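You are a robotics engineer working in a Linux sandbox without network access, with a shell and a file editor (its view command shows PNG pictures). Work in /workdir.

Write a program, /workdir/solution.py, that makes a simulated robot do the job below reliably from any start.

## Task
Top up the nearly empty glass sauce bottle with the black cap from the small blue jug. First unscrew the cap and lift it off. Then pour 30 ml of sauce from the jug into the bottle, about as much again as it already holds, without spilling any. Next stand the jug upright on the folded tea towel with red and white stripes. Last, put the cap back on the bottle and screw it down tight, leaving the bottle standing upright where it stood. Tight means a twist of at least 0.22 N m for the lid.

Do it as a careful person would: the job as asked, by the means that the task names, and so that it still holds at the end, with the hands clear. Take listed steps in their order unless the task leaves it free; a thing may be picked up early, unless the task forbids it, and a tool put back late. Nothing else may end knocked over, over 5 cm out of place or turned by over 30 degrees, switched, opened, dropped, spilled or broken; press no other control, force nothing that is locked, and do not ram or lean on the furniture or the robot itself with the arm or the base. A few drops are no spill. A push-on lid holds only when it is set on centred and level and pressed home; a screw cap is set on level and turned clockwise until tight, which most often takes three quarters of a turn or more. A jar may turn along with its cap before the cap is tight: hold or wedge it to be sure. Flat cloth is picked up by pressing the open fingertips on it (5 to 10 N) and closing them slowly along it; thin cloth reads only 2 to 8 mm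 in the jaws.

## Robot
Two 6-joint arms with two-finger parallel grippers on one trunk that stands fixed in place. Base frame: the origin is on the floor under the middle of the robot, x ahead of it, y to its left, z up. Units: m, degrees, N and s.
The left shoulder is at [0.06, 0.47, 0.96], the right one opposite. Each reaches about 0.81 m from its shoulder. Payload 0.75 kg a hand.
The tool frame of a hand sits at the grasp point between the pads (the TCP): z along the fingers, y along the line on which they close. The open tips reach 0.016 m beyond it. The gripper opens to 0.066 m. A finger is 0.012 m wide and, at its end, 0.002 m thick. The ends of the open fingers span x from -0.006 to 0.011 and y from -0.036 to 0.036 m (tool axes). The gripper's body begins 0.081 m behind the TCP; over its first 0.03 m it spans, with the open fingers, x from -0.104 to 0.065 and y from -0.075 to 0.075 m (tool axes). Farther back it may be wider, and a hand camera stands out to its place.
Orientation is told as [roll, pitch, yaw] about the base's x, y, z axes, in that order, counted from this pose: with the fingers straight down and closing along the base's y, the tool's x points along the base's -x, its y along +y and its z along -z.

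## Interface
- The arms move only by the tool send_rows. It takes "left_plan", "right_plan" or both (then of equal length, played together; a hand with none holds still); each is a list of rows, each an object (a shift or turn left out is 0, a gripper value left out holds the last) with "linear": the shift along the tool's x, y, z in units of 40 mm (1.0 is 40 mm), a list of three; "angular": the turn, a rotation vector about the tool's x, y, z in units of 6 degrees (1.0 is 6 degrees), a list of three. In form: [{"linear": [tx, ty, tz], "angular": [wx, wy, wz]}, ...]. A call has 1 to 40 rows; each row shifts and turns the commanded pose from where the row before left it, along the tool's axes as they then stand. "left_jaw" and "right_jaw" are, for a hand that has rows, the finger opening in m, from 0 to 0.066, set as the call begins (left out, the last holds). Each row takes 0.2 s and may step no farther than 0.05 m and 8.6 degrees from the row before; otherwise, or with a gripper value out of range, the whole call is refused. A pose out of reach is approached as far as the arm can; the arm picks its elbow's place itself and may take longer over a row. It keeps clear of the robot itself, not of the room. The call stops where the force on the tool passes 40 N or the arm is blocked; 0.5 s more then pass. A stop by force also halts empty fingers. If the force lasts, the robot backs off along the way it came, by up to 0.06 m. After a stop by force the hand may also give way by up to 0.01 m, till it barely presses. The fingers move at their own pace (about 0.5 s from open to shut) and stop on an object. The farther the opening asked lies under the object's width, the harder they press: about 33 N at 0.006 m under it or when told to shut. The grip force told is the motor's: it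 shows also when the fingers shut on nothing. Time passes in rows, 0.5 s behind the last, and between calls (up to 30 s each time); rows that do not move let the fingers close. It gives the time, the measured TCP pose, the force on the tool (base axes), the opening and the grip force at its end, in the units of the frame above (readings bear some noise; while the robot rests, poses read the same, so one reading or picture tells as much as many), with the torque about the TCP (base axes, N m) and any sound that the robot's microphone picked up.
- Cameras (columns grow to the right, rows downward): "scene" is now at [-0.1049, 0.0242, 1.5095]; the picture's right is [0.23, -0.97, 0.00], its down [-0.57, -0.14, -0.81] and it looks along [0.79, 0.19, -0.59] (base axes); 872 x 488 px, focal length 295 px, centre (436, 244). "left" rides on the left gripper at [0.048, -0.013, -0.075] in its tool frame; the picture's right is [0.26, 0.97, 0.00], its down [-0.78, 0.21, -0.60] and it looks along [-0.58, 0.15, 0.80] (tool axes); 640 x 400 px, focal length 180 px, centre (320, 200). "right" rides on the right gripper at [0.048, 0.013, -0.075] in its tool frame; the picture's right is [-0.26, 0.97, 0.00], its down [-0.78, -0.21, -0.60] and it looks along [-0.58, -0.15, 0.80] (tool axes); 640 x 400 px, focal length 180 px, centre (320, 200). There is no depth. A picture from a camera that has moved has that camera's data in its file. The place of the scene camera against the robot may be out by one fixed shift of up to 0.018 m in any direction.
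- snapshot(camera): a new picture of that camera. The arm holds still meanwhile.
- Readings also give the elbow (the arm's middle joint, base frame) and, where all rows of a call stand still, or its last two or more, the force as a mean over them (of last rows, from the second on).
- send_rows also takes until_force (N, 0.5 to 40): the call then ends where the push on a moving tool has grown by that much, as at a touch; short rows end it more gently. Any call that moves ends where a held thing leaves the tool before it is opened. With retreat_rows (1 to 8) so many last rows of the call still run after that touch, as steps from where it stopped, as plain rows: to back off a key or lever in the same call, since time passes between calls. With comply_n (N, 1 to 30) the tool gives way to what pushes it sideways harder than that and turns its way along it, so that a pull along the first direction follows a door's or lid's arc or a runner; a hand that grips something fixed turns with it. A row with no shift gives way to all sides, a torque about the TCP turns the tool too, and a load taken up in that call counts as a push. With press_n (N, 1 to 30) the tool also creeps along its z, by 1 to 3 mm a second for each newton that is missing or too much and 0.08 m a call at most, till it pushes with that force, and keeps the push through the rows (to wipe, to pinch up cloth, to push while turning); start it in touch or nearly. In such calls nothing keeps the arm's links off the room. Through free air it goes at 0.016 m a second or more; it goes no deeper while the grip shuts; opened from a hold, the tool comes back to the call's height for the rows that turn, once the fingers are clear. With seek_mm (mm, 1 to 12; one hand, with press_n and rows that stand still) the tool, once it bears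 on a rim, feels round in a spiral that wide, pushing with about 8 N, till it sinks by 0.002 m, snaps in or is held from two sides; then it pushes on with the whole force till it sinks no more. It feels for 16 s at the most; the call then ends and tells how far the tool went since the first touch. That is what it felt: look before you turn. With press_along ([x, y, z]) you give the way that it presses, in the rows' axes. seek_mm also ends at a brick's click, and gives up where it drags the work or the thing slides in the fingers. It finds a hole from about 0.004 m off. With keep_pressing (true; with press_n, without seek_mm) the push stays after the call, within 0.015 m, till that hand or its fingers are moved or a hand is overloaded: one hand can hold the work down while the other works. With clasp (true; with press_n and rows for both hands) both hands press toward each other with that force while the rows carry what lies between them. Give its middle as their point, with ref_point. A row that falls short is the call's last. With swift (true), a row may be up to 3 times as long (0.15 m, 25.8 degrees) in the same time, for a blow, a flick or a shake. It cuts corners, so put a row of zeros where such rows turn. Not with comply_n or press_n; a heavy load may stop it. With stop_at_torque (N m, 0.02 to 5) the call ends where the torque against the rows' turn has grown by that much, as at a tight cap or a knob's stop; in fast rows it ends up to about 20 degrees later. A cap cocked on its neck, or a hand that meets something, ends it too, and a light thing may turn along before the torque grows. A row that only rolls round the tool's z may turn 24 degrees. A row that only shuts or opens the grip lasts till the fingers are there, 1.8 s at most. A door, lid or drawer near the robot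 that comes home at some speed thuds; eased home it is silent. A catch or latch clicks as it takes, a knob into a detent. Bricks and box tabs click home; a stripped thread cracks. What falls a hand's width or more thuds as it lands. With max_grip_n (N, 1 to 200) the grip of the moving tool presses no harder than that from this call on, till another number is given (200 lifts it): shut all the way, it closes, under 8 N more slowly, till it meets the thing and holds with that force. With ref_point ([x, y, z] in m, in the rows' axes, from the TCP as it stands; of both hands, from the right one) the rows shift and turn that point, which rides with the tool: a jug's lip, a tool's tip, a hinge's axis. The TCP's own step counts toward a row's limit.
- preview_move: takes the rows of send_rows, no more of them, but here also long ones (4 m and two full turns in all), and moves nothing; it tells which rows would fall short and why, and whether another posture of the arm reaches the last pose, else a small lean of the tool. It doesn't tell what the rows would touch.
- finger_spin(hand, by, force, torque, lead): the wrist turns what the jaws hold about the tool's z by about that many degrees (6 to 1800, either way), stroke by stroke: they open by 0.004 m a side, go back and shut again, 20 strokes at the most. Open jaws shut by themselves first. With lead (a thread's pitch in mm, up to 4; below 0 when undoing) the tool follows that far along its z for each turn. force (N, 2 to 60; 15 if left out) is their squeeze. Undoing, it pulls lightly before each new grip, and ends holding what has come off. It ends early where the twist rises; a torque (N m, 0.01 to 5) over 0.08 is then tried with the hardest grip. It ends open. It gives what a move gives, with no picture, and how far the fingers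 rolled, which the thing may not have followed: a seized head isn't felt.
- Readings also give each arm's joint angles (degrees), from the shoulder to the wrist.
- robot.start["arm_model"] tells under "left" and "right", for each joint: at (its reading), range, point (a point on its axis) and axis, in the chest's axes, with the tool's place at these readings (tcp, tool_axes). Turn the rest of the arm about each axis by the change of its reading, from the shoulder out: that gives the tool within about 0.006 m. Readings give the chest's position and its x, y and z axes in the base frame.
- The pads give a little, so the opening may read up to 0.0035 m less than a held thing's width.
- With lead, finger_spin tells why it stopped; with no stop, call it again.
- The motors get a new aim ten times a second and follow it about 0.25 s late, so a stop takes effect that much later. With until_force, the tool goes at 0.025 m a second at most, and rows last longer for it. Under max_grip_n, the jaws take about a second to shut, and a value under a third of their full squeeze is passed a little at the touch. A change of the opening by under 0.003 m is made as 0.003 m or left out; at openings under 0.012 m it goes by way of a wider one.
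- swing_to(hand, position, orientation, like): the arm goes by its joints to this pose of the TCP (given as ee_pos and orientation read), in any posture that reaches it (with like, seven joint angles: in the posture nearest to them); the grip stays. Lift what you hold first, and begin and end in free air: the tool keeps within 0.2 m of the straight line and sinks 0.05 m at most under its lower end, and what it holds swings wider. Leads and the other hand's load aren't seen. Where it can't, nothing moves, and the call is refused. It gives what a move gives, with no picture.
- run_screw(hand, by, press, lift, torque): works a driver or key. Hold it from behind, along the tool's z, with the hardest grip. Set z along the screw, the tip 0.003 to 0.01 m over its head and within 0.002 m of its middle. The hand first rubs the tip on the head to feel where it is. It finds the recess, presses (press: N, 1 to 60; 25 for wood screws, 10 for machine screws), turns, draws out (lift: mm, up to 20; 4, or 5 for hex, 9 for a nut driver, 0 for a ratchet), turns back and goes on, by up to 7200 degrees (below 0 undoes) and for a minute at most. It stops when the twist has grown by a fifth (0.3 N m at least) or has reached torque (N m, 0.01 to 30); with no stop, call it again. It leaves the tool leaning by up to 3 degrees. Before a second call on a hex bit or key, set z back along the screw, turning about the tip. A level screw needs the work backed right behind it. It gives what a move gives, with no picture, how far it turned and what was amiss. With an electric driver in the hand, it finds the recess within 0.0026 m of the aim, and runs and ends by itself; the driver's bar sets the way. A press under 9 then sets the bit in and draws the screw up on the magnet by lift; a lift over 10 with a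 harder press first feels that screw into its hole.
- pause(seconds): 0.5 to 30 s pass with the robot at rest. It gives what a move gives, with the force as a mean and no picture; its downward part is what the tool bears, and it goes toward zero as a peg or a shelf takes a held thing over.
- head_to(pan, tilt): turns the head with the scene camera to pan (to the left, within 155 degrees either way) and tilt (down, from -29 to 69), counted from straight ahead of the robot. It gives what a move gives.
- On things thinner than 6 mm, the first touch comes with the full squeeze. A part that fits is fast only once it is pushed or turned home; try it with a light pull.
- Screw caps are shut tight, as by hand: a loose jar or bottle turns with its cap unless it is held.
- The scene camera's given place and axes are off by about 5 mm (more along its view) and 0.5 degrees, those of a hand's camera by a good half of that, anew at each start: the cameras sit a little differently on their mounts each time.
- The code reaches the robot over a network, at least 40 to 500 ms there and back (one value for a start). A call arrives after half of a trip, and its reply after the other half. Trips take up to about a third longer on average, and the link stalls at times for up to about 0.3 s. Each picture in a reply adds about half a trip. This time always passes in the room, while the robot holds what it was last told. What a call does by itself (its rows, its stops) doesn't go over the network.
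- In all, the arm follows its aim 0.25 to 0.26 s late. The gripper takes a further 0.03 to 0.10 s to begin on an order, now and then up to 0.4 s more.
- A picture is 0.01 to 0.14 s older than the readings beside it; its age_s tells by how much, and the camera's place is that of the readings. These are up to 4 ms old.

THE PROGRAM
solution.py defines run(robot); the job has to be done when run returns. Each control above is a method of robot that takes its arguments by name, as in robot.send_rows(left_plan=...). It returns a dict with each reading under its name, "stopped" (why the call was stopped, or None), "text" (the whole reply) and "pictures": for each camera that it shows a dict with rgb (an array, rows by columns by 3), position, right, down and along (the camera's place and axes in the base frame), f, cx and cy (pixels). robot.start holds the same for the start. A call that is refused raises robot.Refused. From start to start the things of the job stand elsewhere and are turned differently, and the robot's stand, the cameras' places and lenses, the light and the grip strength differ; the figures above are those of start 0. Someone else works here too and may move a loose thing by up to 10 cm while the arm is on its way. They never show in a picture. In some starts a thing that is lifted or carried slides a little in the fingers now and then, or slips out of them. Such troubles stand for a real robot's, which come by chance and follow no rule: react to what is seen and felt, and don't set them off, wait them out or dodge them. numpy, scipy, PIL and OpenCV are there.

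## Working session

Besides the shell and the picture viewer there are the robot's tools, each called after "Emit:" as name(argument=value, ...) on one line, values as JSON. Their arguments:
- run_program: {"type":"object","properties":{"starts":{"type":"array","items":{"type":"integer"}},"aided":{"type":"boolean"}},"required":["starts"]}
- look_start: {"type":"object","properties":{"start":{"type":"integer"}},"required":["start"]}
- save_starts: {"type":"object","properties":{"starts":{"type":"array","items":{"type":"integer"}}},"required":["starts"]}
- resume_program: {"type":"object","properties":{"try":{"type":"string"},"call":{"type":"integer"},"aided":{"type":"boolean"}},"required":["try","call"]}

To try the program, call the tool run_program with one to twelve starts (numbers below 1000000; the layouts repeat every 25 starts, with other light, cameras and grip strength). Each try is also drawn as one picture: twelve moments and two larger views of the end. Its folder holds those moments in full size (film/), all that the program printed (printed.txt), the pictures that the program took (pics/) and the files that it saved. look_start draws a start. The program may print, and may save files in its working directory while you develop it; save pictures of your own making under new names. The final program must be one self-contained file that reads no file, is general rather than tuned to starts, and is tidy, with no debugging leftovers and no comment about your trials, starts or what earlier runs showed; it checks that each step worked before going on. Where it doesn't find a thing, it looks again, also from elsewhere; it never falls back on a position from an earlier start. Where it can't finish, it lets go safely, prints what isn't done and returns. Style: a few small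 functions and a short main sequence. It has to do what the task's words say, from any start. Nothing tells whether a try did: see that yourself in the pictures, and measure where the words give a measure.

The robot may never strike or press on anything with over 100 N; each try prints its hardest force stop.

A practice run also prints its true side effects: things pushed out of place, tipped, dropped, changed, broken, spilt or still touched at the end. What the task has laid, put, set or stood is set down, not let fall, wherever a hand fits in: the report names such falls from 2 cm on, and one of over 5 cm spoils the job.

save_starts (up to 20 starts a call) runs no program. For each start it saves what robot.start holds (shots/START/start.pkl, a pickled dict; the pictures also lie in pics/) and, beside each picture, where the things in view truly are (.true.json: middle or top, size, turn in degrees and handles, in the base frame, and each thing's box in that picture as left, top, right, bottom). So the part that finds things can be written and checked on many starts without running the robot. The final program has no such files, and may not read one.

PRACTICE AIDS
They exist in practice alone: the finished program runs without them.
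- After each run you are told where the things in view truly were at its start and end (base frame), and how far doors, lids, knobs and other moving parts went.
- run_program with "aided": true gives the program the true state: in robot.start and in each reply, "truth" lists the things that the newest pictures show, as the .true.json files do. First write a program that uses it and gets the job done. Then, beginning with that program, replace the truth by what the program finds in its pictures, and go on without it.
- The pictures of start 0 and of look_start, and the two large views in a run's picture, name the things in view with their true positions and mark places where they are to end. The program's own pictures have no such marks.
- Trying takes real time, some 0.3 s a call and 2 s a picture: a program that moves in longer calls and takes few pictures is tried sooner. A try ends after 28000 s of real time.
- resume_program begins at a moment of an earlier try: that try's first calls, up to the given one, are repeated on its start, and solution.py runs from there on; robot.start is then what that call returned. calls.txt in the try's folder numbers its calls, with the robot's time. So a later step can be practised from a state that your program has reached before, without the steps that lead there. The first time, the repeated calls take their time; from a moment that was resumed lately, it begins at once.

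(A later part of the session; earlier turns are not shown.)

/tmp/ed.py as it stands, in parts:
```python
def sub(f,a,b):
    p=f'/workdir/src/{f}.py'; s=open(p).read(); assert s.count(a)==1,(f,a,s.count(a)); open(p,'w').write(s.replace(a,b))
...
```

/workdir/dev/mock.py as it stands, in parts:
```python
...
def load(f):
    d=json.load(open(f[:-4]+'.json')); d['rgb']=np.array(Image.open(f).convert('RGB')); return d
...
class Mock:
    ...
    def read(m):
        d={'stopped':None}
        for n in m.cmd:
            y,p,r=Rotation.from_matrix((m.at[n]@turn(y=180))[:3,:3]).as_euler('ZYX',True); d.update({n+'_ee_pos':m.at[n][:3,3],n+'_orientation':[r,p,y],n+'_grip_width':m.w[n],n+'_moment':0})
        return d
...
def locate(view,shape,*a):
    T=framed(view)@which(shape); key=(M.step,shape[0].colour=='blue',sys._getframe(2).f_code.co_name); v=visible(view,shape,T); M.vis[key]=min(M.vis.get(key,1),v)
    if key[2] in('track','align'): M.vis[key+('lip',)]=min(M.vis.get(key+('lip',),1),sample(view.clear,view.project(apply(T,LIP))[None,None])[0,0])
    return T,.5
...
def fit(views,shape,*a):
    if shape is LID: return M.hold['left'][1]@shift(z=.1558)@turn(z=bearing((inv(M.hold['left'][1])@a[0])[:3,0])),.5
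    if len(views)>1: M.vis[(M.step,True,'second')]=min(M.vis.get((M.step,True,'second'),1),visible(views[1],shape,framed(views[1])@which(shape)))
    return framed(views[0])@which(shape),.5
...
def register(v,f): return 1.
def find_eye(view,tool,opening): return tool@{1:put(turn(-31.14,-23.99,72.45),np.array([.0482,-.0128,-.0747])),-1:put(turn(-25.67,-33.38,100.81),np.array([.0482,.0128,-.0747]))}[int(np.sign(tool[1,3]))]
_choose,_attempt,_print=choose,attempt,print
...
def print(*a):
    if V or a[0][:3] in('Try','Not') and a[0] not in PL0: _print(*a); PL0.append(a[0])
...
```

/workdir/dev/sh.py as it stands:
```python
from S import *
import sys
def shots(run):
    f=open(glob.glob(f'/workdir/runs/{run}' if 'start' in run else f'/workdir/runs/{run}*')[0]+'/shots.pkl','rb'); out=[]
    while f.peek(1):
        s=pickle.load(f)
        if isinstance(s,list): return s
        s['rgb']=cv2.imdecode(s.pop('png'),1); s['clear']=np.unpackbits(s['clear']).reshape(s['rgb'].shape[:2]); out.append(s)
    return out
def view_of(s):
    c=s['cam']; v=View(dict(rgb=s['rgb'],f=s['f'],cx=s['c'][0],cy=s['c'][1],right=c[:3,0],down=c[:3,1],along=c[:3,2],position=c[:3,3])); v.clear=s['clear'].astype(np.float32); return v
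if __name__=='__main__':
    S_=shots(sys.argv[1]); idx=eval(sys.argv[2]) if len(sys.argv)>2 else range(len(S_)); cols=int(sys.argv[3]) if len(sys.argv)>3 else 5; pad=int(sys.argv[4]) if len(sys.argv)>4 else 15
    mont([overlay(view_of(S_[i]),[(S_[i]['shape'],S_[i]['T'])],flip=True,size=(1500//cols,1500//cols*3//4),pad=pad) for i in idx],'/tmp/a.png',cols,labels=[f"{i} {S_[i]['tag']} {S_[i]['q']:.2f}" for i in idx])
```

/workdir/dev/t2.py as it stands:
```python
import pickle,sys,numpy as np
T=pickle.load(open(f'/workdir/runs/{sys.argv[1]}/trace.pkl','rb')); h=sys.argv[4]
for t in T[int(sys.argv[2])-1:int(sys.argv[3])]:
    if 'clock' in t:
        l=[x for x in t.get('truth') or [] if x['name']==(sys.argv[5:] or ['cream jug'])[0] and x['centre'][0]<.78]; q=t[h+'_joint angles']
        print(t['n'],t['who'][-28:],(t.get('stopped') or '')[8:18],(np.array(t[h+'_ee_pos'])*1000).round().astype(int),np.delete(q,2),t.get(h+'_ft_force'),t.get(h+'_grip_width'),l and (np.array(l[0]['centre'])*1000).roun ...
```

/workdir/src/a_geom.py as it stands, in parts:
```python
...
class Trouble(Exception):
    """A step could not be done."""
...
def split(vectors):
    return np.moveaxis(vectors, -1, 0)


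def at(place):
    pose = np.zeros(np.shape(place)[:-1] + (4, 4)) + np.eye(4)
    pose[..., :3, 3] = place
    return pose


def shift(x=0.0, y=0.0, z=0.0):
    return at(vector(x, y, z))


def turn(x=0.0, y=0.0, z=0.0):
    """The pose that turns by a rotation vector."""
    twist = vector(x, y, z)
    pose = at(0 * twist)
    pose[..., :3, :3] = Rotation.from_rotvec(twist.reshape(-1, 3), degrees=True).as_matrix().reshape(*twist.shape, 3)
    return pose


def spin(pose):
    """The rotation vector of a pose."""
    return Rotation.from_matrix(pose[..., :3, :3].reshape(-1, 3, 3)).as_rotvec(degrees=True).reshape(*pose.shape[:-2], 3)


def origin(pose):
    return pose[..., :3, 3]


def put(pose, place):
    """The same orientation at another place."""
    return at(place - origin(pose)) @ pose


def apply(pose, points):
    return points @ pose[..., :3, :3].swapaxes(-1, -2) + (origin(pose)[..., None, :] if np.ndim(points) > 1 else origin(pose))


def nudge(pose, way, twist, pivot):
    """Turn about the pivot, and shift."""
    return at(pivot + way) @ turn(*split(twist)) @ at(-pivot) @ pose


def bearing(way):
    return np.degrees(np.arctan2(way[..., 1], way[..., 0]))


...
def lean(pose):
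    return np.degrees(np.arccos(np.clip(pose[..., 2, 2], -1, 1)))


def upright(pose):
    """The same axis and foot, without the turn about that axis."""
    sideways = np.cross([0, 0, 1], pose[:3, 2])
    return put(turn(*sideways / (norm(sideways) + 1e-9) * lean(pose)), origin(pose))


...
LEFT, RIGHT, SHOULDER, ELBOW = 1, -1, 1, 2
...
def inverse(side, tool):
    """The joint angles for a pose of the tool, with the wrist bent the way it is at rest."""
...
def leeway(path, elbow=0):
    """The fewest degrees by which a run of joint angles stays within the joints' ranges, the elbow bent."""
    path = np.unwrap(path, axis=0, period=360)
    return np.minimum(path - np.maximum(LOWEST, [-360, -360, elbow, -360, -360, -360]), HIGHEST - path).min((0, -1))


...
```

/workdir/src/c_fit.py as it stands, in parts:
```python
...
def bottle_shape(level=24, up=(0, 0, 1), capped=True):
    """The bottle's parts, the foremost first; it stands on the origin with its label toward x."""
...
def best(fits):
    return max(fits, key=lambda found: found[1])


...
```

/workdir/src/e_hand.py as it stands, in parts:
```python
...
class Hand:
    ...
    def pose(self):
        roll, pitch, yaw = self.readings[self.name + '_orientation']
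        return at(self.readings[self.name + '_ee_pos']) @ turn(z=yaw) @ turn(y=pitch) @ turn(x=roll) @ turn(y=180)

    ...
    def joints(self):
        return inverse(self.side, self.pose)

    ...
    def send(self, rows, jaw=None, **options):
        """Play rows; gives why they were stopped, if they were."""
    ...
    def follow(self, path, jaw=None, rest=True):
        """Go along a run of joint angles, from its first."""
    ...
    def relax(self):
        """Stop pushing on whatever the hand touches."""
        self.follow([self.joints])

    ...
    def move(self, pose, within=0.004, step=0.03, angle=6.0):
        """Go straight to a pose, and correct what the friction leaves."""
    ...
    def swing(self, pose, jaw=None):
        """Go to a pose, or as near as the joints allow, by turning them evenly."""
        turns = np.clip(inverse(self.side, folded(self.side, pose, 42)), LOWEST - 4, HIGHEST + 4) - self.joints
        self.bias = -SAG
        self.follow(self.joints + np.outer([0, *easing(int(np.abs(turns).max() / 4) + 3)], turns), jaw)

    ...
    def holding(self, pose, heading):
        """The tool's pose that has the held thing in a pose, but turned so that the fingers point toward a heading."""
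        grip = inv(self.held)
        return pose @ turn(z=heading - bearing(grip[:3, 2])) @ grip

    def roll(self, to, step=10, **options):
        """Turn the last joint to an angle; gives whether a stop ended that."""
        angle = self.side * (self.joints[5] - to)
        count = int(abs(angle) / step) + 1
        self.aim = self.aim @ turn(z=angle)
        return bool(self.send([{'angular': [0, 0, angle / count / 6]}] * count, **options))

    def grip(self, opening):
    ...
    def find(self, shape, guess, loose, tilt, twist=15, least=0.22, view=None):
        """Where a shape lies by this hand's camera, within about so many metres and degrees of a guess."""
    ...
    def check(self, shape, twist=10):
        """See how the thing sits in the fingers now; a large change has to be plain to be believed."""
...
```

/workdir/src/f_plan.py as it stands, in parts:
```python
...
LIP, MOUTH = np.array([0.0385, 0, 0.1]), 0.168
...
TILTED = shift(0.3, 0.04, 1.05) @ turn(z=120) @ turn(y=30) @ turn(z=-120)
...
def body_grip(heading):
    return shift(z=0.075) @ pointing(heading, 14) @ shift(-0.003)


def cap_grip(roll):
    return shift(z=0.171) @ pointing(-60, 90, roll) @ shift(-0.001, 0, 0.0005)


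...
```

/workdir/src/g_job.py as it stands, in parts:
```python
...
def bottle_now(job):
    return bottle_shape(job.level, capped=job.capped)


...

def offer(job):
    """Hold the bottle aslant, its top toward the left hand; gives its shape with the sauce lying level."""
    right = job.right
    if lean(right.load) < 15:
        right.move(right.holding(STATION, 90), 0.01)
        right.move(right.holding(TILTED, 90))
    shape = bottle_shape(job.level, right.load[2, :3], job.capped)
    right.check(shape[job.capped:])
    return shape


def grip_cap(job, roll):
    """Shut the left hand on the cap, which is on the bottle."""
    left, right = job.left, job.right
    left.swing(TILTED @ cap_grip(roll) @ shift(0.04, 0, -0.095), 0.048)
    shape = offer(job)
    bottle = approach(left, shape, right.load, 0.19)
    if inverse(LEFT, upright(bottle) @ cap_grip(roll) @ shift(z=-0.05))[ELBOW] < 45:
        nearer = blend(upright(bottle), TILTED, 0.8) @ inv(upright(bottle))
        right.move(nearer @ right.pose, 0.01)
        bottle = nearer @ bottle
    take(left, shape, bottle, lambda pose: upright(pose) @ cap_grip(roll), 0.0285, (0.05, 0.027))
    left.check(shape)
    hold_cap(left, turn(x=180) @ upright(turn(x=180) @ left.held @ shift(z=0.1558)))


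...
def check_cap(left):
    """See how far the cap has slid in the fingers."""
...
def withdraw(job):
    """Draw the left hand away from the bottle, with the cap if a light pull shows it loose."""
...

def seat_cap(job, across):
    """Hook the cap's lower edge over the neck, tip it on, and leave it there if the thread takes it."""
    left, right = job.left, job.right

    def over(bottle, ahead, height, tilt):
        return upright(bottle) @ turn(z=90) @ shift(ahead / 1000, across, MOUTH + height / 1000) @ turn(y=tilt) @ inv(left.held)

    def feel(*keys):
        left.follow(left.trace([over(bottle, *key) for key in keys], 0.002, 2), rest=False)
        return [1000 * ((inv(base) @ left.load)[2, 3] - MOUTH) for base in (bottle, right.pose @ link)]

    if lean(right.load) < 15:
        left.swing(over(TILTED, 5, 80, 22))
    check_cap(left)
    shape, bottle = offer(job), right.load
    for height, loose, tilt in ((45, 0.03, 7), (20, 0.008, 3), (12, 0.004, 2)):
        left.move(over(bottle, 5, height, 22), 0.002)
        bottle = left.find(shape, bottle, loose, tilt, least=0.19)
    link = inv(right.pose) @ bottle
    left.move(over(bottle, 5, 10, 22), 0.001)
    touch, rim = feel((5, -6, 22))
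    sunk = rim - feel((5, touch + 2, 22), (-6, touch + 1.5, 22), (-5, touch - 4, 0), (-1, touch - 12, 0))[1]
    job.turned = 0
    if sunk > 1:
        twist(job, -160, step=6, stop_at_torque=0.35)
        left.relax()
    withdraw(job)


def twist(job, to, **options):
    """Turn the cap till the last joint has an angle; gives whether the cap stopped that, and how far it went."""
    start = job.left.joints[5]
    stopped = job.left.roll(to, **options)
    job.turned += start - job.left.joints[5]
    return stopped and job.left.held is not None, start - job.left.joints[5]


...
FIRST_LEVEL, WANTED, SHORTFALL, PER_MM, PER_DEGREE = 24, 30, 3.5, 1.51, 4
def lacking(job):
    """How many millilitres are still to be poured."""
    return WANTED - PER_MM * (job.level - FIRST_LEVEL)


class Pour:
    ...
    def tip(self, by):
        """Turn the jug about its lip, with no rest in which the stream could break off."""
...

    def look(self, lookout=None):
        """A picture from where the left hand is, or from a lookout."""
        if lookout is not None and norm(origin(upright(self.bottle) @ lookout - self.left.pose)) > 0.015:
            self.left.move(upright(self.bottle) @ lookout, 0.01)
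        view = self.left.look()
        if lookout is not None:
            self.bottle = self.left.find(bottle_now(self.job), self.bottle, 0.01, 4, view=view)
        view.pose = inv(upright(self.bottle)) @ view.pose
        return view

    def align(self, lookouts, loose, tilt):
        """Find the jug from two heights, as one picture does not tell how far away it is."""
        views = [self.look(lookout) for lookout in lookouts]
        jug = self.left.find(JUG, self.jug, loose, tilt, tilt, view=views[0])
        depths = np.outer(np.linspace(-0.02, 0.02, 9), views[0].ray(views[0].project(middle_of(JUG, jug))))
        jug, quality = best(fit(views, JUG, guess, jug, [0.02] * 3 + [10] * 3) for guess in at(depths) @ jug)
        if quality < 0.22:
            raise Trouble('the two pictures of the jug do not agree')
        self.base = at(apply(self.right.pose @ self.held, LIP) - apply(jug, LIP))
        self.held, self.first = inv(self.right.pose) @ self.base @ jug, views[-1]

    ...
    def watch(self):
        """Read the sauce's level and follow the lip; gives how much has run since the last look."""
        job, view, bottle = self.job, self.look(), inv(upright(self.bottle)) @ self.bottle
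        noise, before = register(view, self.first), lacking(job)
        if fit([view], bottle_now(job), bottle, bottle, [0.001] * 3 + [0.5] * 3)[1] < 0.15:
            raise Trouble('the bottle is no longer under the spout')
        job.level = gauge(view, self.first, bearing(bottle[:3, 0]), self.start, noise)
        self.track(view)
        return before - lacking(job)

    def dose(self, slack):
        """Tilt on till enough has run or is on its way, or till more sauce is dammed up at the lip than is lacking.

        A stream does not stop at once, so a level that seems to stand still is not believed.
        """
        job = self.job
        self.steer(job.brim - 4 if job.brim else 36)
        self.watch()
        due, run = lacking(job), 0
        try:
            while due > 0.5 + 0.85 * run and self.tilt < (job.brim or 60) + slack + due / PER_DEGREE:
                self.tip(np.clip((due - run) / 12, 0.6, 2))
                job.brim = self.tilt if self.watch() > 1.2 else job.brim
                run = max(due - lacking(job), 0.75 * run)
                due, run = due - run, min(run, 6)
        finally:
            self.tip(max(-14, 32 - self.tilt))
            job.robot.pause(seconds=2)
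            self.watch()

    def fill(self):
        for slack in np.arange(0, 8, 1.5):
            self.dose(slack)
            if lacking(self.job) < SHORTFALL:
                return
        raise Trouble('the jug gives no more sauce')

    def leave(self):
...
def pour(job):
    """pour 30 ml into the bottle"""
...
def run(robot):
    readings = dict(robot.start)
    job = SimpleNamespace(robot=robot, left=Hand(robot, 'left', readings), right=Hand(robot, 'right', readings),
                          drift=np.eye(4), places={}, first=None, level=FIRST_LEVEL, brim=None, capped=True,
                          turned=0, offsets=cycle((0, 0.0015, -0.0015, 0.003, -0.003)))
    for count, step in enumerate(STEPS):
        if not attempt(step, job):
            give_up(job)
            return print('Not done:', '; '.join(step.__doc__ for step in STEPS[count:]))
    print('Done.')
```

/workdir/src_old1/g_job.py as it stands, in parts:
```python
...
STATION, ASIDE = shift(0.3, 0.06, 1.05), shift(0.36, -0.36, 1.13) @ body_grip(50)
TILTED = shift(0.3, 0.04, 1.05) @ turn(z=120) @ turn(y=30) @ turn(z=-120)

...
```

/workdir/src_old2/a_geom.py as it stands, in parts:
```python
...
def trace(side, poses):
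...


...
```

View /tmp/a.png

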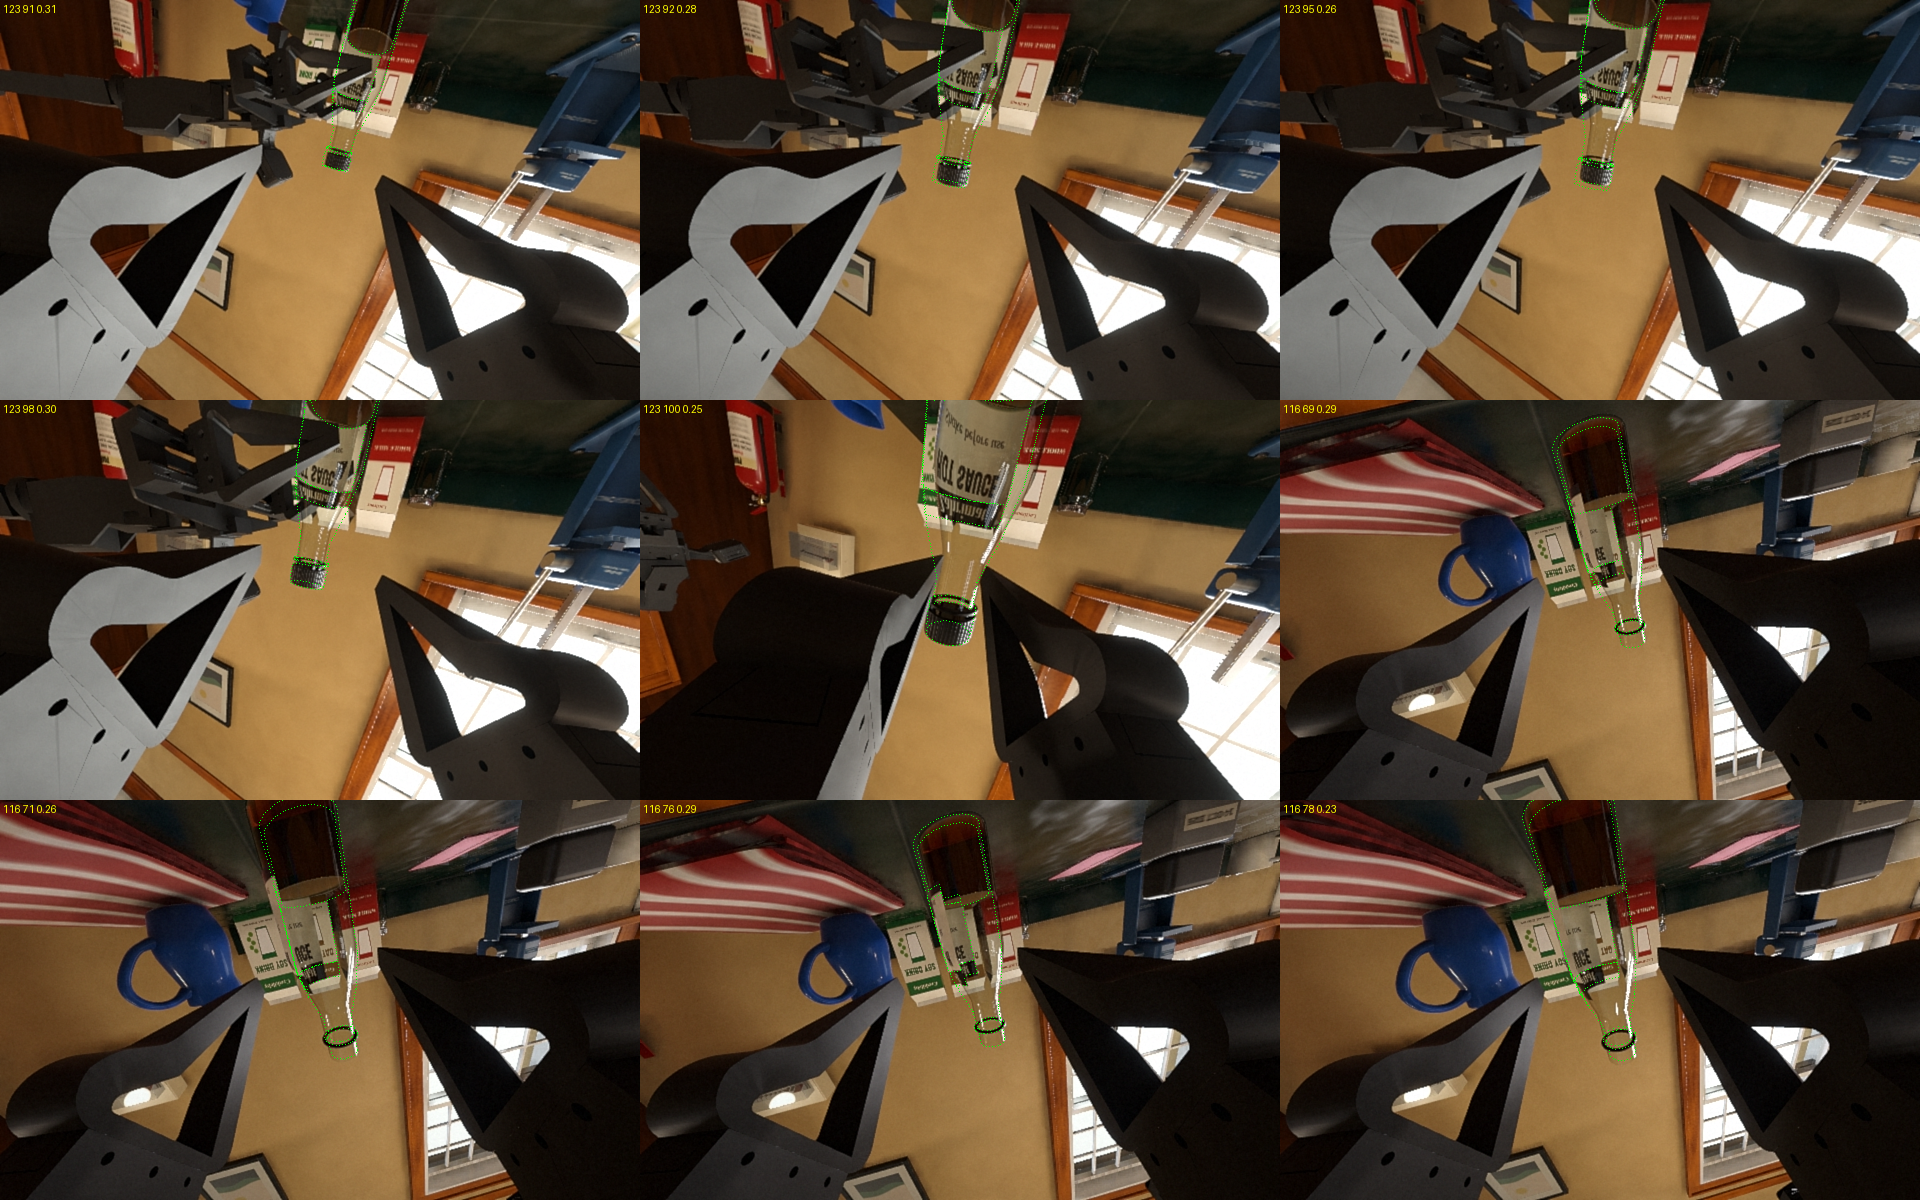

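```bash
cd /workdir/dev; export OMP_NUM_THREADS=1; cat > gb.py <<'E'
from sh import *
def P(t,h):
    r,p,y=t[h+'_orientation']; return at(t[h+'_ee_pos'])@turn(z=y)@turn(y=p)@turn(x=r)@turn(y=180)
for d in sorted(glob.glob('/workdir/runs/03[45]_start*')):
    run=d.split('/')[-1]; S_=shots(run); L=open(d+'/log.txt').read().split('\n'); row=[]
    for l in L:
        for key,h,z in(('fetch_by_neck/lift_off/check','left',.14),('lift_bottle/check','right',.075),('fetch_by_body/lift_off/check','right',.075),('return_bottle/check','left',.14)):
            if key+' q' in l:
                s=S_[int(l.split('#')[1].split()[0])]; tool=P(s['readings'],h)
                if norm(origin(tool)-origin(s['cam']))>.1 or (key[0]=='r' and s['readings']['left_grip_width']>.03): continue
                H=inv(tool)@s['T']; o,a=origin(H),H[:3,2]; t=-(o[0]-0.003)/a[0]; p=o+a*t
                row.append(f"{key[:9]}:{h[0]} h{t*1000:.0f} z{p[2]*1000:.1f} w{s['readings'][h+'_grip_width']*1000:.1f}")
    print(run[2:],*row,sep=' | ')
E
python3 gb.py
```

```text
4_start0 | fetch_by_:l h143 z6.3 w23.8 | lift_bott:r h75 z2.3 w46.0
4_start1 | fetch_by_:l h136 z8.7 w23.1 | lift_bott:r h75 z4.0 w46.3 | fetch_by_:r h75 z-1.2 w45.2 | return_bo:l h139 z10.0 w25.2 | return_bo:l h119 z34.2 w25.2
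4_start11 | fetch_by_:l h144 z1.9 w24.3 | lift_bott:r h73 z1.2 w45.9 | fetch_by_:r h74 z0.6 w46.1 | return_bo:l h136 z12.0 w23.4
4_start13 | fetch_by_:l h136 z11.7 w23.2 | lift_bott:r h73 z3.4 w46.3 | fetch_by_:r h78 z1.3 w45.9 | return_bo:l h137 z9.7 w23.9
4_start15 | fetch_by_:l h138 z6.7 w23.0 | fetch_by_:l h138 z6.9 w23.0 | lift_bott:r h74 z-0.3 w46.1
4_start16 | fetch_by_:l h136 z13.0 w25.2 | fetch_by_:l h131 z18.8 w25.2 | lift_bott:r h71 z0.7 w45.6
4_start2 | fetch_by_:l h144 z7.6 w24.9 | fetch_by_:l h142 z10.2 w24.9 | lift_bott:r h75 z2.0 w45.9 | fetch_by_:r h73 z1.1 w45.4 | return_bo:l h140 z5.3 w24.1 | return_bo:l h134 z11.0 w24.1
4_start20 | fetch_by_:l h137 z10.6 w23.5 | fetch_by_:l h142 z0.8 w23.5 | lift_bott:r h72 z4.5 w46.2
4_start21 | fetch_by_:l h133 z12.6 w23.4 | lift_bott:r h72 z0.2 w45.1
4_start34 | fetch_by_:l h135 z16.3 w23.1 | lift_bott:r h76 z0.6 w45.5
4_start39 | fetch_by_:l h138 z7.1 w23.0 | lift_bott:r h70 z2.6 w46.5 | fetch_by_:r h70 z4.4 w37.2 | fetch_by_:r h98 z13.4 w37.2 | fetch_by_:r h84 z2.5 w46.0 | fetch_by_:r h89 z0.5 w46.0 | fetch_by_:r h76 z0.7 w46.0
4_start4 | fetch_by_:l h138 z9.0 w23.8 | lift_bott:r h73 z0.1 w46.1 | fetch_by_:r h74 z2.0 w46.1 | return_bo:l h137 z8.2 w23.8
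5_start103 | fetch_by_:l h138 z7.8 w24.0 | fetch_by_:l h138 z7.1 w24.0 | lift_bott:r h79 z0.5 w45.9 | fetch_by_:r h72 z2.5 w46.2 | return_bo:l h134 z12.3 w23.9
5_start106 | fetch_by_:l h136 z9.8 w23.2 | lift_bott:r h71 z4.2 w46.6 | fetch_by_:r h73 z-0.1 w45.7 | return_bo:l h136 z14.0 w23.2
5_start107 | fetch_by_:l h136 z10.1 w23.2 | lift_bott:r h75 z2.2 w45.8 | fetch_by_:r h75 z1.3 w45.5 | return_bo:l h138 z9.3 w23.9
5_start109 | fetch_by_:l h133 z14.9 w23.8 | lift_bott:r h76 z2.7 w46.1 | fetch_by_:r h74 z1.6 w45.7 | return_bo:l h140 z9.1 w23.8
5_start112 | fetch_by_:l h138 z10.4 w23.9 | lift_bott:r h75 z2.0 w46.0 | fetch_by_:r h77 z1.3 w45.6 | return_bo:l h140 z8.3 w23.9 | return_bo:l h130 z15.6 w23.9
5_start115 | fetch_by_:l h138 z8.5 w23.1 | lift_bott:r h71 z4.1 w46.1 | fetch_by_:r h74 z-1.6 w45.1 | return_bo:l h133 z20.1 w25.4 | return_bo:l h128 z25.1 w25.4
5_start116 | fetch_by_:l h135 z13.2 w24.8 | fetch_by_:l h137 z9.0 w24.8 | lift_bott:r h73 z2.5 w46.5 | fetch_by_:r h80 z-6.2 w43.2
5_start119 | fetch_by_:l h139 z4.9 w23.2 | lift_bott:r h80 z1.2 w46.1 | fetch_by_:r h76 z-0.2 w45.8 | return_bo:l h141 z9.1 w23.5 | return_bo:l h141 z9.2 w23.5
5_start121 | fetch_by_:l h134 z12.2 w23.6 | lift_bott:r h78 z1.7 w45.8 | fetch_by_:r h72 z2.4 w46.0
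5_start122 | fetch_by_:l h132 z12.9 w23.8 | lift_bott:r h79 z1.0 w45.4
5_start123 | fetch_by_:l h134 z10.7 w23.4 | lift_bott:r h74 z3.9 w46.9 | fetch_by_:r h76 z1.5 w45.8 | return_bo:l h135 z12.7 w23.1 | return_bo:l h126 z20.2 w23.1
5_start124 | fetch_by_:l h138 z7.5 w23.8 | lift_bott:r h73 z1.5 w46.1 | lift_bott:r h73 z1.4 w46.1 | fetch_by_:r h77 z1.5 w45.5 | fetch_by_:r h77 z1.5 w45.5 | return_bo:l h136 z11.1 w23.8
```

```bash
cd /workdir; export OMP_NUM_THREADS=1; python3 dev/t2.py 035_start121 333 339 left lid; python3 dev/t2.py 035_start121 273 279 left lid; python3 dev/t2.py 035_start121 275 275 right lid; grep -n "def leeway" -B3 -A8 src/a_geom.py; grep -n "LOWEST" src/a_geom.py | head -3; grep -n "def put\|def spin\|def lean\|def nudge" -A5 src/a_geom.py; cat > dev/gc.py <<'E'
from S import *
held=inv(cap_grip(0))@shift(z=0.1558); held=turn(x=180)@upright(turn(x=180)@held)
for piv in (-4,0,4,8,12,16):
    g=at(TILTED[:3,3]+TILTED[:3,2]*.075); B=g@turn(x=piv)@inv(g)@TILTED
    over=lambda a,h,t:upright(B)@turn(z=90)@shift(a/1000,0,MOUTH+h/1000)@turn(y=t)@inv(held)
    Ls=[over(8,45,22),over(8,0,22),over(0,-8,-3),over(0,56,-3)]
    grip=inv(B)@TILTED@body_grip(90); R=TILTED@turn(z=90-bearing(grip[:3,2]))@grip
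    print(piv,round(lean(B)),[(inverse(LEFT,L).round().astype(int).tolist(),round(float(leeway(inverse(LEFT,L))))) for L in Ls],'R',inverse(RIGHT,R).round(),leeway(inverse(RIGHT,R)).round())
E
cd dev; python3 gc.py; cat S.py
```

```text
334 on/seat_cap/move/follow/send  [ 238  103 1231] [ 62.7  -7.7  72.7   2.8  79.  -30. ] [2.5, -8.7, 12.1] 0.0281 [ 244   98 1223]
335 on/seat_cap/feel/follow/send  [ 243  103 1220] [ 62.1  -8.8  76.4   3.   75.6 -30.3] [2.9, -6.5, 7.8] 0.0281 [ 248   98 1213]
336 on/seat_cap/feel/follow/send  [ 245   87 1213] [ 68.6  10.8  47.3  -9.8 105.5 -25.8] [5.9, -19.8, 22.2] 0.0281 [ 250   84 1208]
337 at_cap/twist/twist/roll/send in row 6 ( [ 249   92 1213] [ 68.   10.1  48.4 -10.1 105.4 -52.2] [0.0, -2.1, 2.7] 0.0281 [ 256   90 1208]
338 _cap/relax/relax/follow/send  [ 250   91 1212] [ 67.6  10.1  48.5  -9.4 104.8 -52. ] [6.7, -17.7, 18.4] 0.0281 [ 257   88 1208]
339 ithdraw/withdraw/follow/send  [ 248   93 1227] [ 67.4  11.3  43.5  -8.8 108.  -52.4] [5.0, -13.1, 12.8] 0.0281 [ 254   90 1222]
273 on/seat_cap/move/follow/send  [ 243  136 1226] [ 52.7 -22.6  95.9  20.   57.1 -43.9] [2.2, -4.5, 7.2] 0.0281 [ 247  129 1216]
274 on/seat_cap/feel/follow/send  [ 247  128 1210] [ 52.9 -21.6  98.2  20.6  54.1 -44.9] [0.3, 1.9, 6.5] 0.0281 [ 250  121 1200]
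275 on/seat_cap/feel/follow/send  [ 247  114 1209] [ 62.8  -8.6  77.   -1.2  78.5 -27.5] [3.8, -10.4, 14.3] 0.0281 [ 253  110 1203]
276 at_cap/twist/twist/roll/send  [ 247  116 1207] [  62.6   -8.6   77.1   -0.8   78.9 -159.7] [-0.1, -4.0, 5.3] 0.0281 [ 255  106 1205]
277 _cap/relax/relax/follow/send  [ 246  116 1208] [  62.6   -8.6   76.9   -0.8   79.2 -159.9] [-6.6, 9.9, -14.5] 0.0281 [ 255  106 1206]
278 ithdraw/withdraw/follow/send  [ 241  121 1220] [  63.    -9.    74.9   -0.9   81.5 -159.6] [1.0, -5.0, 4.8] 0.0281 [ 250  111 1217]
279 aw/withdraw/move/follow/send  [ 226  143 1264] [  63.6   -9.6   66.    -1.1   90.8 -159.7] [-3.7, 5.7, -13.2] 0.0281 [ 236  134 1262]
275 on/seat_cap/feel/follow/send  [ 282   70 1123] [ 62.7  14.4  73.6  21.   43.4 -46.6] [1.9, 0.2, -2.3] 0.0458 [ 253  110 1203]
157-                  -side * bearing(rest[..., :2, 2]), lean(rest), -side * bearing(rest[..., 2, :2] * [-1, 1]))
158-
159-
160:def leeway(path, elbow=0):
161-    """The fewest degrees by which a run of joint angles stays within the joints' ranges, the elbow bent."""
162-    path = np.unwrap(path, axis=0, period=360)
163-    return np.minimum(path - np.maximum(LOWEST, [-360, -360, elbow, -360, -360, -360]), HIGHEST - path).min((0, -1))
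164-
165-
166-def steady(side, tool, joints):
167-    """The tool, turned as it is, with its wrist where these joint angles have it."""
168-    return at(reach(side, forward(side, joints)) - reach(side, tool)) @ tool
123:LOWEST = np.array([-170, -100, 28, -168, 10, -168])
163:    return np.minimum(path - np.maximum(LOWEST, [-360, -360, elbow, -360, -360, -360]), HIGHEST - path).min((0, -1))
52:def spin(pose):
53-    """The rotation vector of a pose."""
54-    return Rotation.from_matrix(pose[..., :3, :3].reshape(-1, 3, 3)).as_rotvec(degrees=True).reshape(*pose.shape[:-2], 3)
55-
56-
57-def origin(pose):
--
61:def put(pose, place):
62-    """The same orientation at another place."""
63-    return at(place - origin(pose)) @ pose
64-
65-
66-def apply(pose, points):
--
70:def nudge(pose, way, twist, pivot):
71-    """Turn about the pivot, and shift."""
72-    return at(pivot + way) @ turn(*split(twist)) @ at(-pivot) @ pose
73-
74-
75-def bearing(way):
--
83:def lean(pose):
84-    return np.degrees(np.arccos(np.clip(pose[..., 2, 2], -1, 1)))
85-
86-
87-def upright(pose):
88-    """The same axis and foot, without the turn about that axis."""
import os,json,pickle,glob
from PIL import Image,ImageDraw
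for _f in ('a_geom','b_vis','c_fit','d_scene','e_hand','f_plan','g_job'):
    if os.path.exists(f'/workdir/src/{_f}.py'): exec(compile(open(f'/workdir/src/{_f}.py').read(),f'/workdir/src/{_f}.py','exec'))
from mont import mont
np.set_printoptions(suppress=True,linewidth=200,precision=4)
def load(f):
    d=json.load(open(f[:-4]+'.json')); d['rgb']=np.array(Image.open(f).convert('RGB')); return d
def rpy(o,p): return shift(*p)@turn(z=o[2])@turn(y=o[1])@turn(x=o[0])@turn(y=180)
NOM={1:put(turn(-31.14,-23.99,72.45),np.array([.0482,-.0128,-.0747])),-1:put(turn(-25.67,-33.38,100.81),np.array([.0482,.0128,-.0747]))}
def tool_of(pic,side): return View(pic).pose@inv(NOM[side])
def truth(s):
    t=json.load(open(f'/workdir/shots/{s}/pics/000_scene.true.json'))['things']; g=lambda n:[x for x in t if x['name']==n][0]
    b,j,w=g('hot sauce bottle'),g('cream jug'),g('folded tea towel')
    return dict(bottle=shift(*b['centre'][:2],.915)@turn(z=b['yaw']-90),jug=shift(*j['centre'][:2],.915)@turn(z=j['yaw']+180)@shift(.018),towel=shift(*w['centre'][:2],.932)@turn(z=w['yaw']))
def overlay(view,items,k=3,pad=25,gamma=.7,flip=False,size=None):
    U=[view.project(P) for sh,T in items for _,P,_ in outlines(view,[Part(*p) for p in sh],T,2.5)]; A=np.vstack(U)
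    h,w=view.rgb.shape[:2]; lo=np.clip(A.min(0)-pad,0,[w-20,h-20]).astype(int); hi=np.clip(A.max(0)+pad,20,[w,h]).astype(int)
    if size: k=min(size[0]/(hi-lo)[0],size[1]/(hi-lo)[1])
    im=Image.fromarray((255*(view.rgb/255)**gamma*(.75+.25*view.clear[...,None])).astype(np.uint8)).crop((*lo,*hi)).resize(tuple(((hi-lo)*k).astype(int)),Image.BICUBIC); d=ImageDraw.Draw(im)
    for i,u in enumerate(U):
        for x,y in (u-lo)*k: d.rectangle([x-.6,y-.6,x+.4,y+.4],fill=[(0,255,0),(255,0,255),(0,255,255),(255,255,0)][i%4])
    return im.rotate(180) if flip else im
Traceback (most recent call last):
  File "/workdir/dev/gc.py", line 8, in <module>
    print(piv,round(lean(B)),[(inverse(LEFT,L).round().astype(int).tolist(),round(float(leeway(inverse(LEFT,L))))) for L in Ls],'R',inverse(RIGHT,R).round(),leeway(inverse(RIGHT,R)).round())
                                                                                        ~~~~~~^^^^^^^^^^^^^^^^^
  File "/workdir/src/a_geom.py", line 163, in leeway
    return np.minimum(path - np.maximum(LOWEST, [-360, -360, elbow, -360, -360, -360]), HIGHEST - path).min((0, -1))
           ~~~~~~~~~~~~~~~~~~~~~~~~~~~~~~~~~~~~~~~~~~~~~~~~~~~~~~~~~~~~~~~~~~~~~~~~~~~~~~~~~~~~~~~~~~~~~~~~^^^^^^^^^
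    return umr_minimum(a, axis, None, out, keepdims, initial, where)
ValueError: duplicate value in 'axis'
```

```bash
cd /workdir/dev; export OMP_NUM_THREADS=1; sed -i 's/leeway(inverse(LEFT,L))/leeway(inverse(LEFT,L)[None])/; s/leeway(inverse(RIGHT,R))/leeway(inverse(RIGHT,R)[None])/' gc.py; python3 gc.py; grep -n "HIGHEST =" ../src/a_geom.py; python3 - <<'E'
import pickle,glob
for d in sorted(glob.glob('/workdir/runs/035_start*')):
    T=pickle.load(open(d+'/trace.pkl','rb'))
    f=[t for t in T if 'seat_cap/feel' in t['who']]
    if f: print(d[-3:],f[1]['left_joint angles'],f[1]['right_joint angles'])
E
```

```text
-4 34 [([47, -25, 96, 26, 61, -48], 51), ([49, -22, 102, 27, 53, -51], 43), ([61, -8, 77, 0, 80, -29], 42), ([61, -10, 68, 0, 91, -29], 31)] R [ 62.  14.  76.  27.  40. -51.] 30.0
0 30 [([51, -22, 91, 20, 65, -43], 55), ([51, -20, 97, 21, 57, -46], 47), ([62, -4, 71, -3, 85, -28], 37), ([63, -4, 60, -3, 97, -28], 25)] R [ 63.  16.  73.  20.  44. -45.] 34.0
4 27 [([54, -18, 85, 15, 70, -39], 52), ([54, -17, 92, 16, 62, -41], 52), ([64, 0, 65, -5, 91, -27], 31), ([65, 2, 50, -5, 105, -27], 17)] R [ 64.  17.  68.  15.  49. -41.] 39.0
8 23 [([56, -14, 78, 11, 75, -36], 47), ([56, -14, 86, 11, 66, -38], 56), ([65, 4, 58, -7, 97, -26], 25), ([66, 9, 38, -8, 113, -28], 9)] R [ 65.  19.  64.  11.  55. -37.] 36.0
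12 20 [([59, -10, 71, 7, 80, -33], 42), ([58, -11, 81, 8, 72, -35], 50), ([67, 9, 50, -9, 104, -27], 18), ([68, 24, 11, -12, 129, -30], -17)] R [ 66.  21.  59.   7.  60. -34.] 31.0
16 18 [([61, -5, 64, 4, 86, -31], 36), ([60, -7, 75, 4, 77, -33], 45), ([68, 15, 41, -11, 111, -27], 11), ([69, 25, 11, -15, 131, -31], -17)] R [ 67.  24.  53.   4.  67. -32.] 25.0
124:HIGHEST = np.array([170, 66, 170, 168, 122, 168])
103 [62.2, -10.8, 0.0, 81.3, -0.5, 76.2, -28.3] [63.2, 14.5, 0.0, 74.2, 19.7, 43.5, -46.6]
106 [59.9, -3.0, 0.0, 70.2, -0.3, 86.2, -30.0] [63.3, 16.0, 0.0, 72.2, 19.4, 44.1, -45.6]
107 [61.7, -4.5, 0.0, 69.4, 1.2, 83.9, -28.4] [63.4, 15.4, 0.0, 72.6, 18.9, 44.7, -45.3]
109 [62.1, -7.6, 0.0, 75.2, 0.9, 78.6, -27.7] [63.5, 15.4, 0.0, 71.8, 17.8, 45.7, -43.8]
112 [64.0, -7.7, 0.0, 76.4, -4.4, 79.7, -27.0] [63.5, 16.5, 0.0, 70.1, 18.2, 46.6, -43.3]
115 [62.6, -7.8, 0.0, 78.9, -1.4, 76.3, -27.6] [63.2, 15.2, 0.0, 73.2, 19.7, 44.1, -45.2]
116 [62.9, -3.1, 0.0, 67.3, -1.3, 86.2, -27.8] [63.5, 16.1, 0.0, 72.4, 20.8, 42.6, -47.6]
119 [63.6, -10.7, 0.0, 82.1, -3.8, 76.2, -26.7] [63.2, 16.3, 0.0, 71.1, 18.7, 45.8, -44.9]
121 [62.8, -8.6, 0.0, 77.0, -1.2, 78.5, -27.5] [62.7, 14.4, 0.0, 73.6, 21.0, 43.4, -46.6]
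123 [57.9, -2.8, 0.0, 69.8, 6.1, 86.8, -30.8] [63.7, 16.2, 0.0, 70.4, 17.4, 47.0, -42.7]
124 [64.0, -1.3, 0.0, 66.8, -3.1, 87.2, -26.9] [63.6, 15.3, 0.0, 72.9, 19.5, 44.6, -45.3]
```

```bash
cd /workdir; export OMP_NUM_THREADS=1; rm -rf src_old7; cp -r src src_old7; cat /tmp/ed0.py - > /tmp/ed.py <<'E'
sub('f_plan',"TILTED = shift(0.3, 0.04, 1.05) @ turn(z=120) @ turn(y=30) @ turn(z=-120)",
 "TILTED, STEEP = (shift(0.3, 0.04, 1.05) @ turn(z=120) @ turn(y=angle) @ turn(z=-120) for angle in (30, 35))")
sub('e_hand','''    def roll(self, to, step=10, **options):
        """Turn the last joint to an angle; gives whether a stop ended that."""
        angle = self.side * (self.joints[5] - to)
        count = int(abs(angle) / step) + 1
        self.aim = self.aim @ turn(z=angle)
        return bool(self.send([{'angular': [0, 0, angle / count / 6]}] * count, **options))
''','''    def roll(self, to, step=10, about=np.eye(4), **options):
        """Turn the tool about a frame's z till the last joint has an angle; gives whether a stop ended that."""
        angle = self.side * (self.joints[5] - to)
        count = int(abs(angle) / step) + 1
        row = about @ turn(z=angle / count) @ inv(about)
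        self.aim = self.aim @ np.linalg.matrix_power(row, count)
        return bool(self.send([{'linear': (origin(row) / 0.04).tolist(), 'angular': (spin(row) / 6).tolist()}] * count, **options))
''')
sub('c_fit','''def find_eye(''','''def straighten(view, shape, pose):
    """Fit a bottle anew with its faint neck swung to either side, as its body alone hardly tells how it leans."""
    foot, axis = apply(pose, np.array([0, 0, 0.04])), pose[:3, 2]
    sight = np.cross(axis, np.cross(foot - origin(view.pose), axis))
    guesses = [nudge(pose, 0, sight / norm(sight) * angle, foot) for angle in np.linspace(-6, 6, 9)]
    return best(fit([view], shape, guess, guess, [0.01] * 3 + [4, 4, 15]) for guess in guesses)[0]


def find_eye(''')
sub('g_job','''def offer(job):
    """Hold the bottle aslant, its top toward the left hand; gives its shape with the sauce lying level."""
    right = job.right
    if lean(right.load) < 15:
        right.move(right.holding(STATION, 90), 0.01)
        right.move(right.holding(TILTED, 90))
    shape = bottle_shape(job.level, right.load[2, :3], job.capped)
    right.check(shape[job.capped:])
    return shape
''','''def offer(job, pose):
    """Hold the bottle aslant, its top toward the left hand; gives its shape with the sauce lying level."""
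    right = job.right
    if lean(right.load) < 15:
        right.move(right.holding(STATION, 90), 0.01)
        right.move(right.holding(pose, 90))
    shape = bottle_shape(job.level, right.load[2, :3], job.capped)
    right.check(shape[job.capped:])
    if lean(right.load) < lean(pose) - 4:
        right.move(right.holding(pose, 90))
    return shape
''')
sub('g_job',"    shape = offer(job)\n","    shape = offer(job, TILTED)\n")
a=open('src/g_job.py').read(); i=a.index('def seat_cap'); j=a.index('def twist(')
sub('g_job',a[i:j],'''def seat_cap(job, across):
    """Hook the cap's lower edge over the neck, tip it on, and leave it there if the thread takes it."""
    left, right = job.left, job.right

    def mouth(bottle):
        return upright(bottle) @ turn(z=90) @ shift(0, across, MOUTH)

    def over(frame, ahead, height, tilt):
        return frame @ shift(ahead / 1000, 0, height / 1000) @ turn(y=tilt) @ inv(left.held)

    def feel(frame, *keys):
        """Go through poses over a frame that rides with the right hand; gives how high over it the cap ends."""
        link = inv(right.pose) @ frame
        left.follow(left.trace([over(frame, *key) for key in keys], 0.002, 2), rest=False)
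        return 1000 * (inv(right.pose @ link) @ left.load)[2, 3]

    if lean(right.load) < 15:
        left.swing(over(mouth(STEEP), 8, 80, 22))
    check_cap(left)
    shape, bottle = offer(job, STEEP), right.load
    for height, loose, tilt in ((45, 0.03, 7), (20, 0.008, 3), (13, 0.004, 2)):
        left.move(over(mouth(bottle), 8, height, 22), 0.002)
        bottle = left.find(shape, bottle, loose, tilt, least=0.19)
    touch = feel(mouth(bottle), (8, -7, 22))
    feel(mouth(bottle), (8, touch + 1.5, 22), (-7, touch + 1, 22))
    hook = put(mouth(locate(left.look(), shape, bottle, 0.008, 5, 5)[0]), origin(left.load))
    sunk = -feel(hook, (-3.5, -1.5, 14), (-3.5, -6, -1), (-1, -13, -3))
    job.turned = 0
    if sunk > 0.5:
        twist(job, -160, step=6, about=left.held @ turn(x=180), stop_at_torque=0.35)
        left.relax()
    withdraw(job)


''')
a=open('src/g_job.py').read(); i=a.index('    def look(self, lookout=None)'); j=a.index('    def align(')
sub('g_job',a[i:j],'''    def stray(self, lookout):
        return norm(origin(upright(self.bottle) @ lookout - self.left.pose))

    def visit(self, lookout):
        """A picture from a lookout, taken anew if it shows that the hand is not truly there."""
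        shape = bottle_now(self.job)
        for _ in range(2):
            if self.stray(lookout) > 0.015:
                self.left.move(upright(self.bottle) @ lookout, 0.01)
            view = self.left.look()
            self.bottle = straighten(view, shape, self.left.find(shape, self.bottle, 0.01, 4, view=view))
            if self.stray(lookout) < 0.024:
                break
        return self.told(view)

    def told(self, view):
        view.pose = inv(upright(self.bottle)) @ view.pose
        return view

''')
sub('g_job',"views = [self.look(lookout) for lookout in lookouts]","views = [self.visit(lookout) for lookout in lookouts]")
sub('g_job',"job, view, bottle = self.job, self.look(), inv","job, view, bottle = self.job, self.told(self.left.look()), inv")
sub('g_job','''            while due > 0.5 + 0.85 * run and self.tilt < (job.brim or 60) + slack + due / PER_DEGREE:
                self.tip(np.clip((due - run) / 12, 0.6, 2))
                job.brim = self.tilt if self.watch() > 1.2 else job.brim
''','''            while due > 0.4 + 0.7 * run and self.tilt < min((job.brim or 60) + slack + due / PER_DEGREE, job.steepest):
                self.tip(np.clip((due - run) / 12, 0.6, 2))
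                job.brim = self.tilt if self.watch() > 1.2 else job.brim
                if lacking(job) < WANTED - 4:
                    job.steepest = min(job.steepest, self.tilt + 3 + WANTED / PER_DEGREE)
''')
sub('g_job','''        for slack in np.arange(0, 8, 1.5):
            self.dose(slack)
            if lacking(self.job) < SHORTFALL:
                return
        raise Trouble('the jug gives no more sauce')
''','''        for slack in (0, 1.5, 3.5):
            if lacking(self.job) > SHORTFALL:
                self.dose(slack)
''')
sub('g_job',"    print('Done.')","    print('Done.' if lacking(job) <= SHORTFALL else f'Not done: {pour.__doc__}; about {lacking(job):.0f} ml are lacking')")
sub('g_job',"level=FIRST_LEVEL, brim=None, capped=True,\n                          turned=0,","level=FIRST_LEVEL, brim=None, steepest=72,\n                          capped=True, turned=0,")
E
python3 /tmp/ed.py; cat /tmp/ed0.py; sed -n '/^def run/,$p' src/g_job.py; cat dv.sh; grep -n "roll\|angular\|def cap\|seat" dev/mock.py | head -20
```

```text
def sub(f,a,b):
    p=f'/workdir/src/{f}.py'; s=open(p).read(); assert s.count(a)==1,(f,a,s.count(a)); open(p,'w').write(s.replace(a,b))
def run(robot):
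    readings = dict(robot.start)
    job = SimpleNamespace(robot=robot, left=Hand(robot, 'left', readings), right=Hand(robot, 'right', readings),
                          drift=np.eye(4), places={}, first=None, level=FIRST_LEVEL, brim=None, steepest=72,
                          capped=True, turned=0, offsets=cycle((0, 0.0015, -0.0015, 0.003, -0.003)))
    for count, step in enumerate(STEPS):
        if not attempt(step, job):
            give_up(job)
            return print('Not done:', '; '.join(step.__doc__ for step in STEPS[count:]))
    print('Done.' if lacking(job) <= SHORTFALL else f'Not done: {pour.__doc__}; about {lacking(job):.0f} ml are lacking')
cd /workdir; ./mk.sh log; python3 - <<P
s=open('/workdir/solution.py').read(); a="for _ in range(5):\n        try:"; assert s.count(a)==1; open('/workdir/solution.py','w').write(s.replace(a,a.replace('5','${1:-3}')))
P
64:            q0=inverse(side,m.at[n]); m.clock+=.2; a=np.array(row.get('angular',[0,0,0]))*6; m.cmd[n]=m.cmd[n]@shift(*np.array(row.get('linear',[0,0,0]))*.04)@turn(*a); m.at[n]=m.cmd[n]; h=m.hold[n]
75:                if 'roll' in names and r<.004:
101:                    if a_[1:]=='fing' and b_ in m.T and ({'take','let_go','roll','withdraw','seat_cap'}&set(names) or h and h[0]=='cap' and m.on): continue
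```

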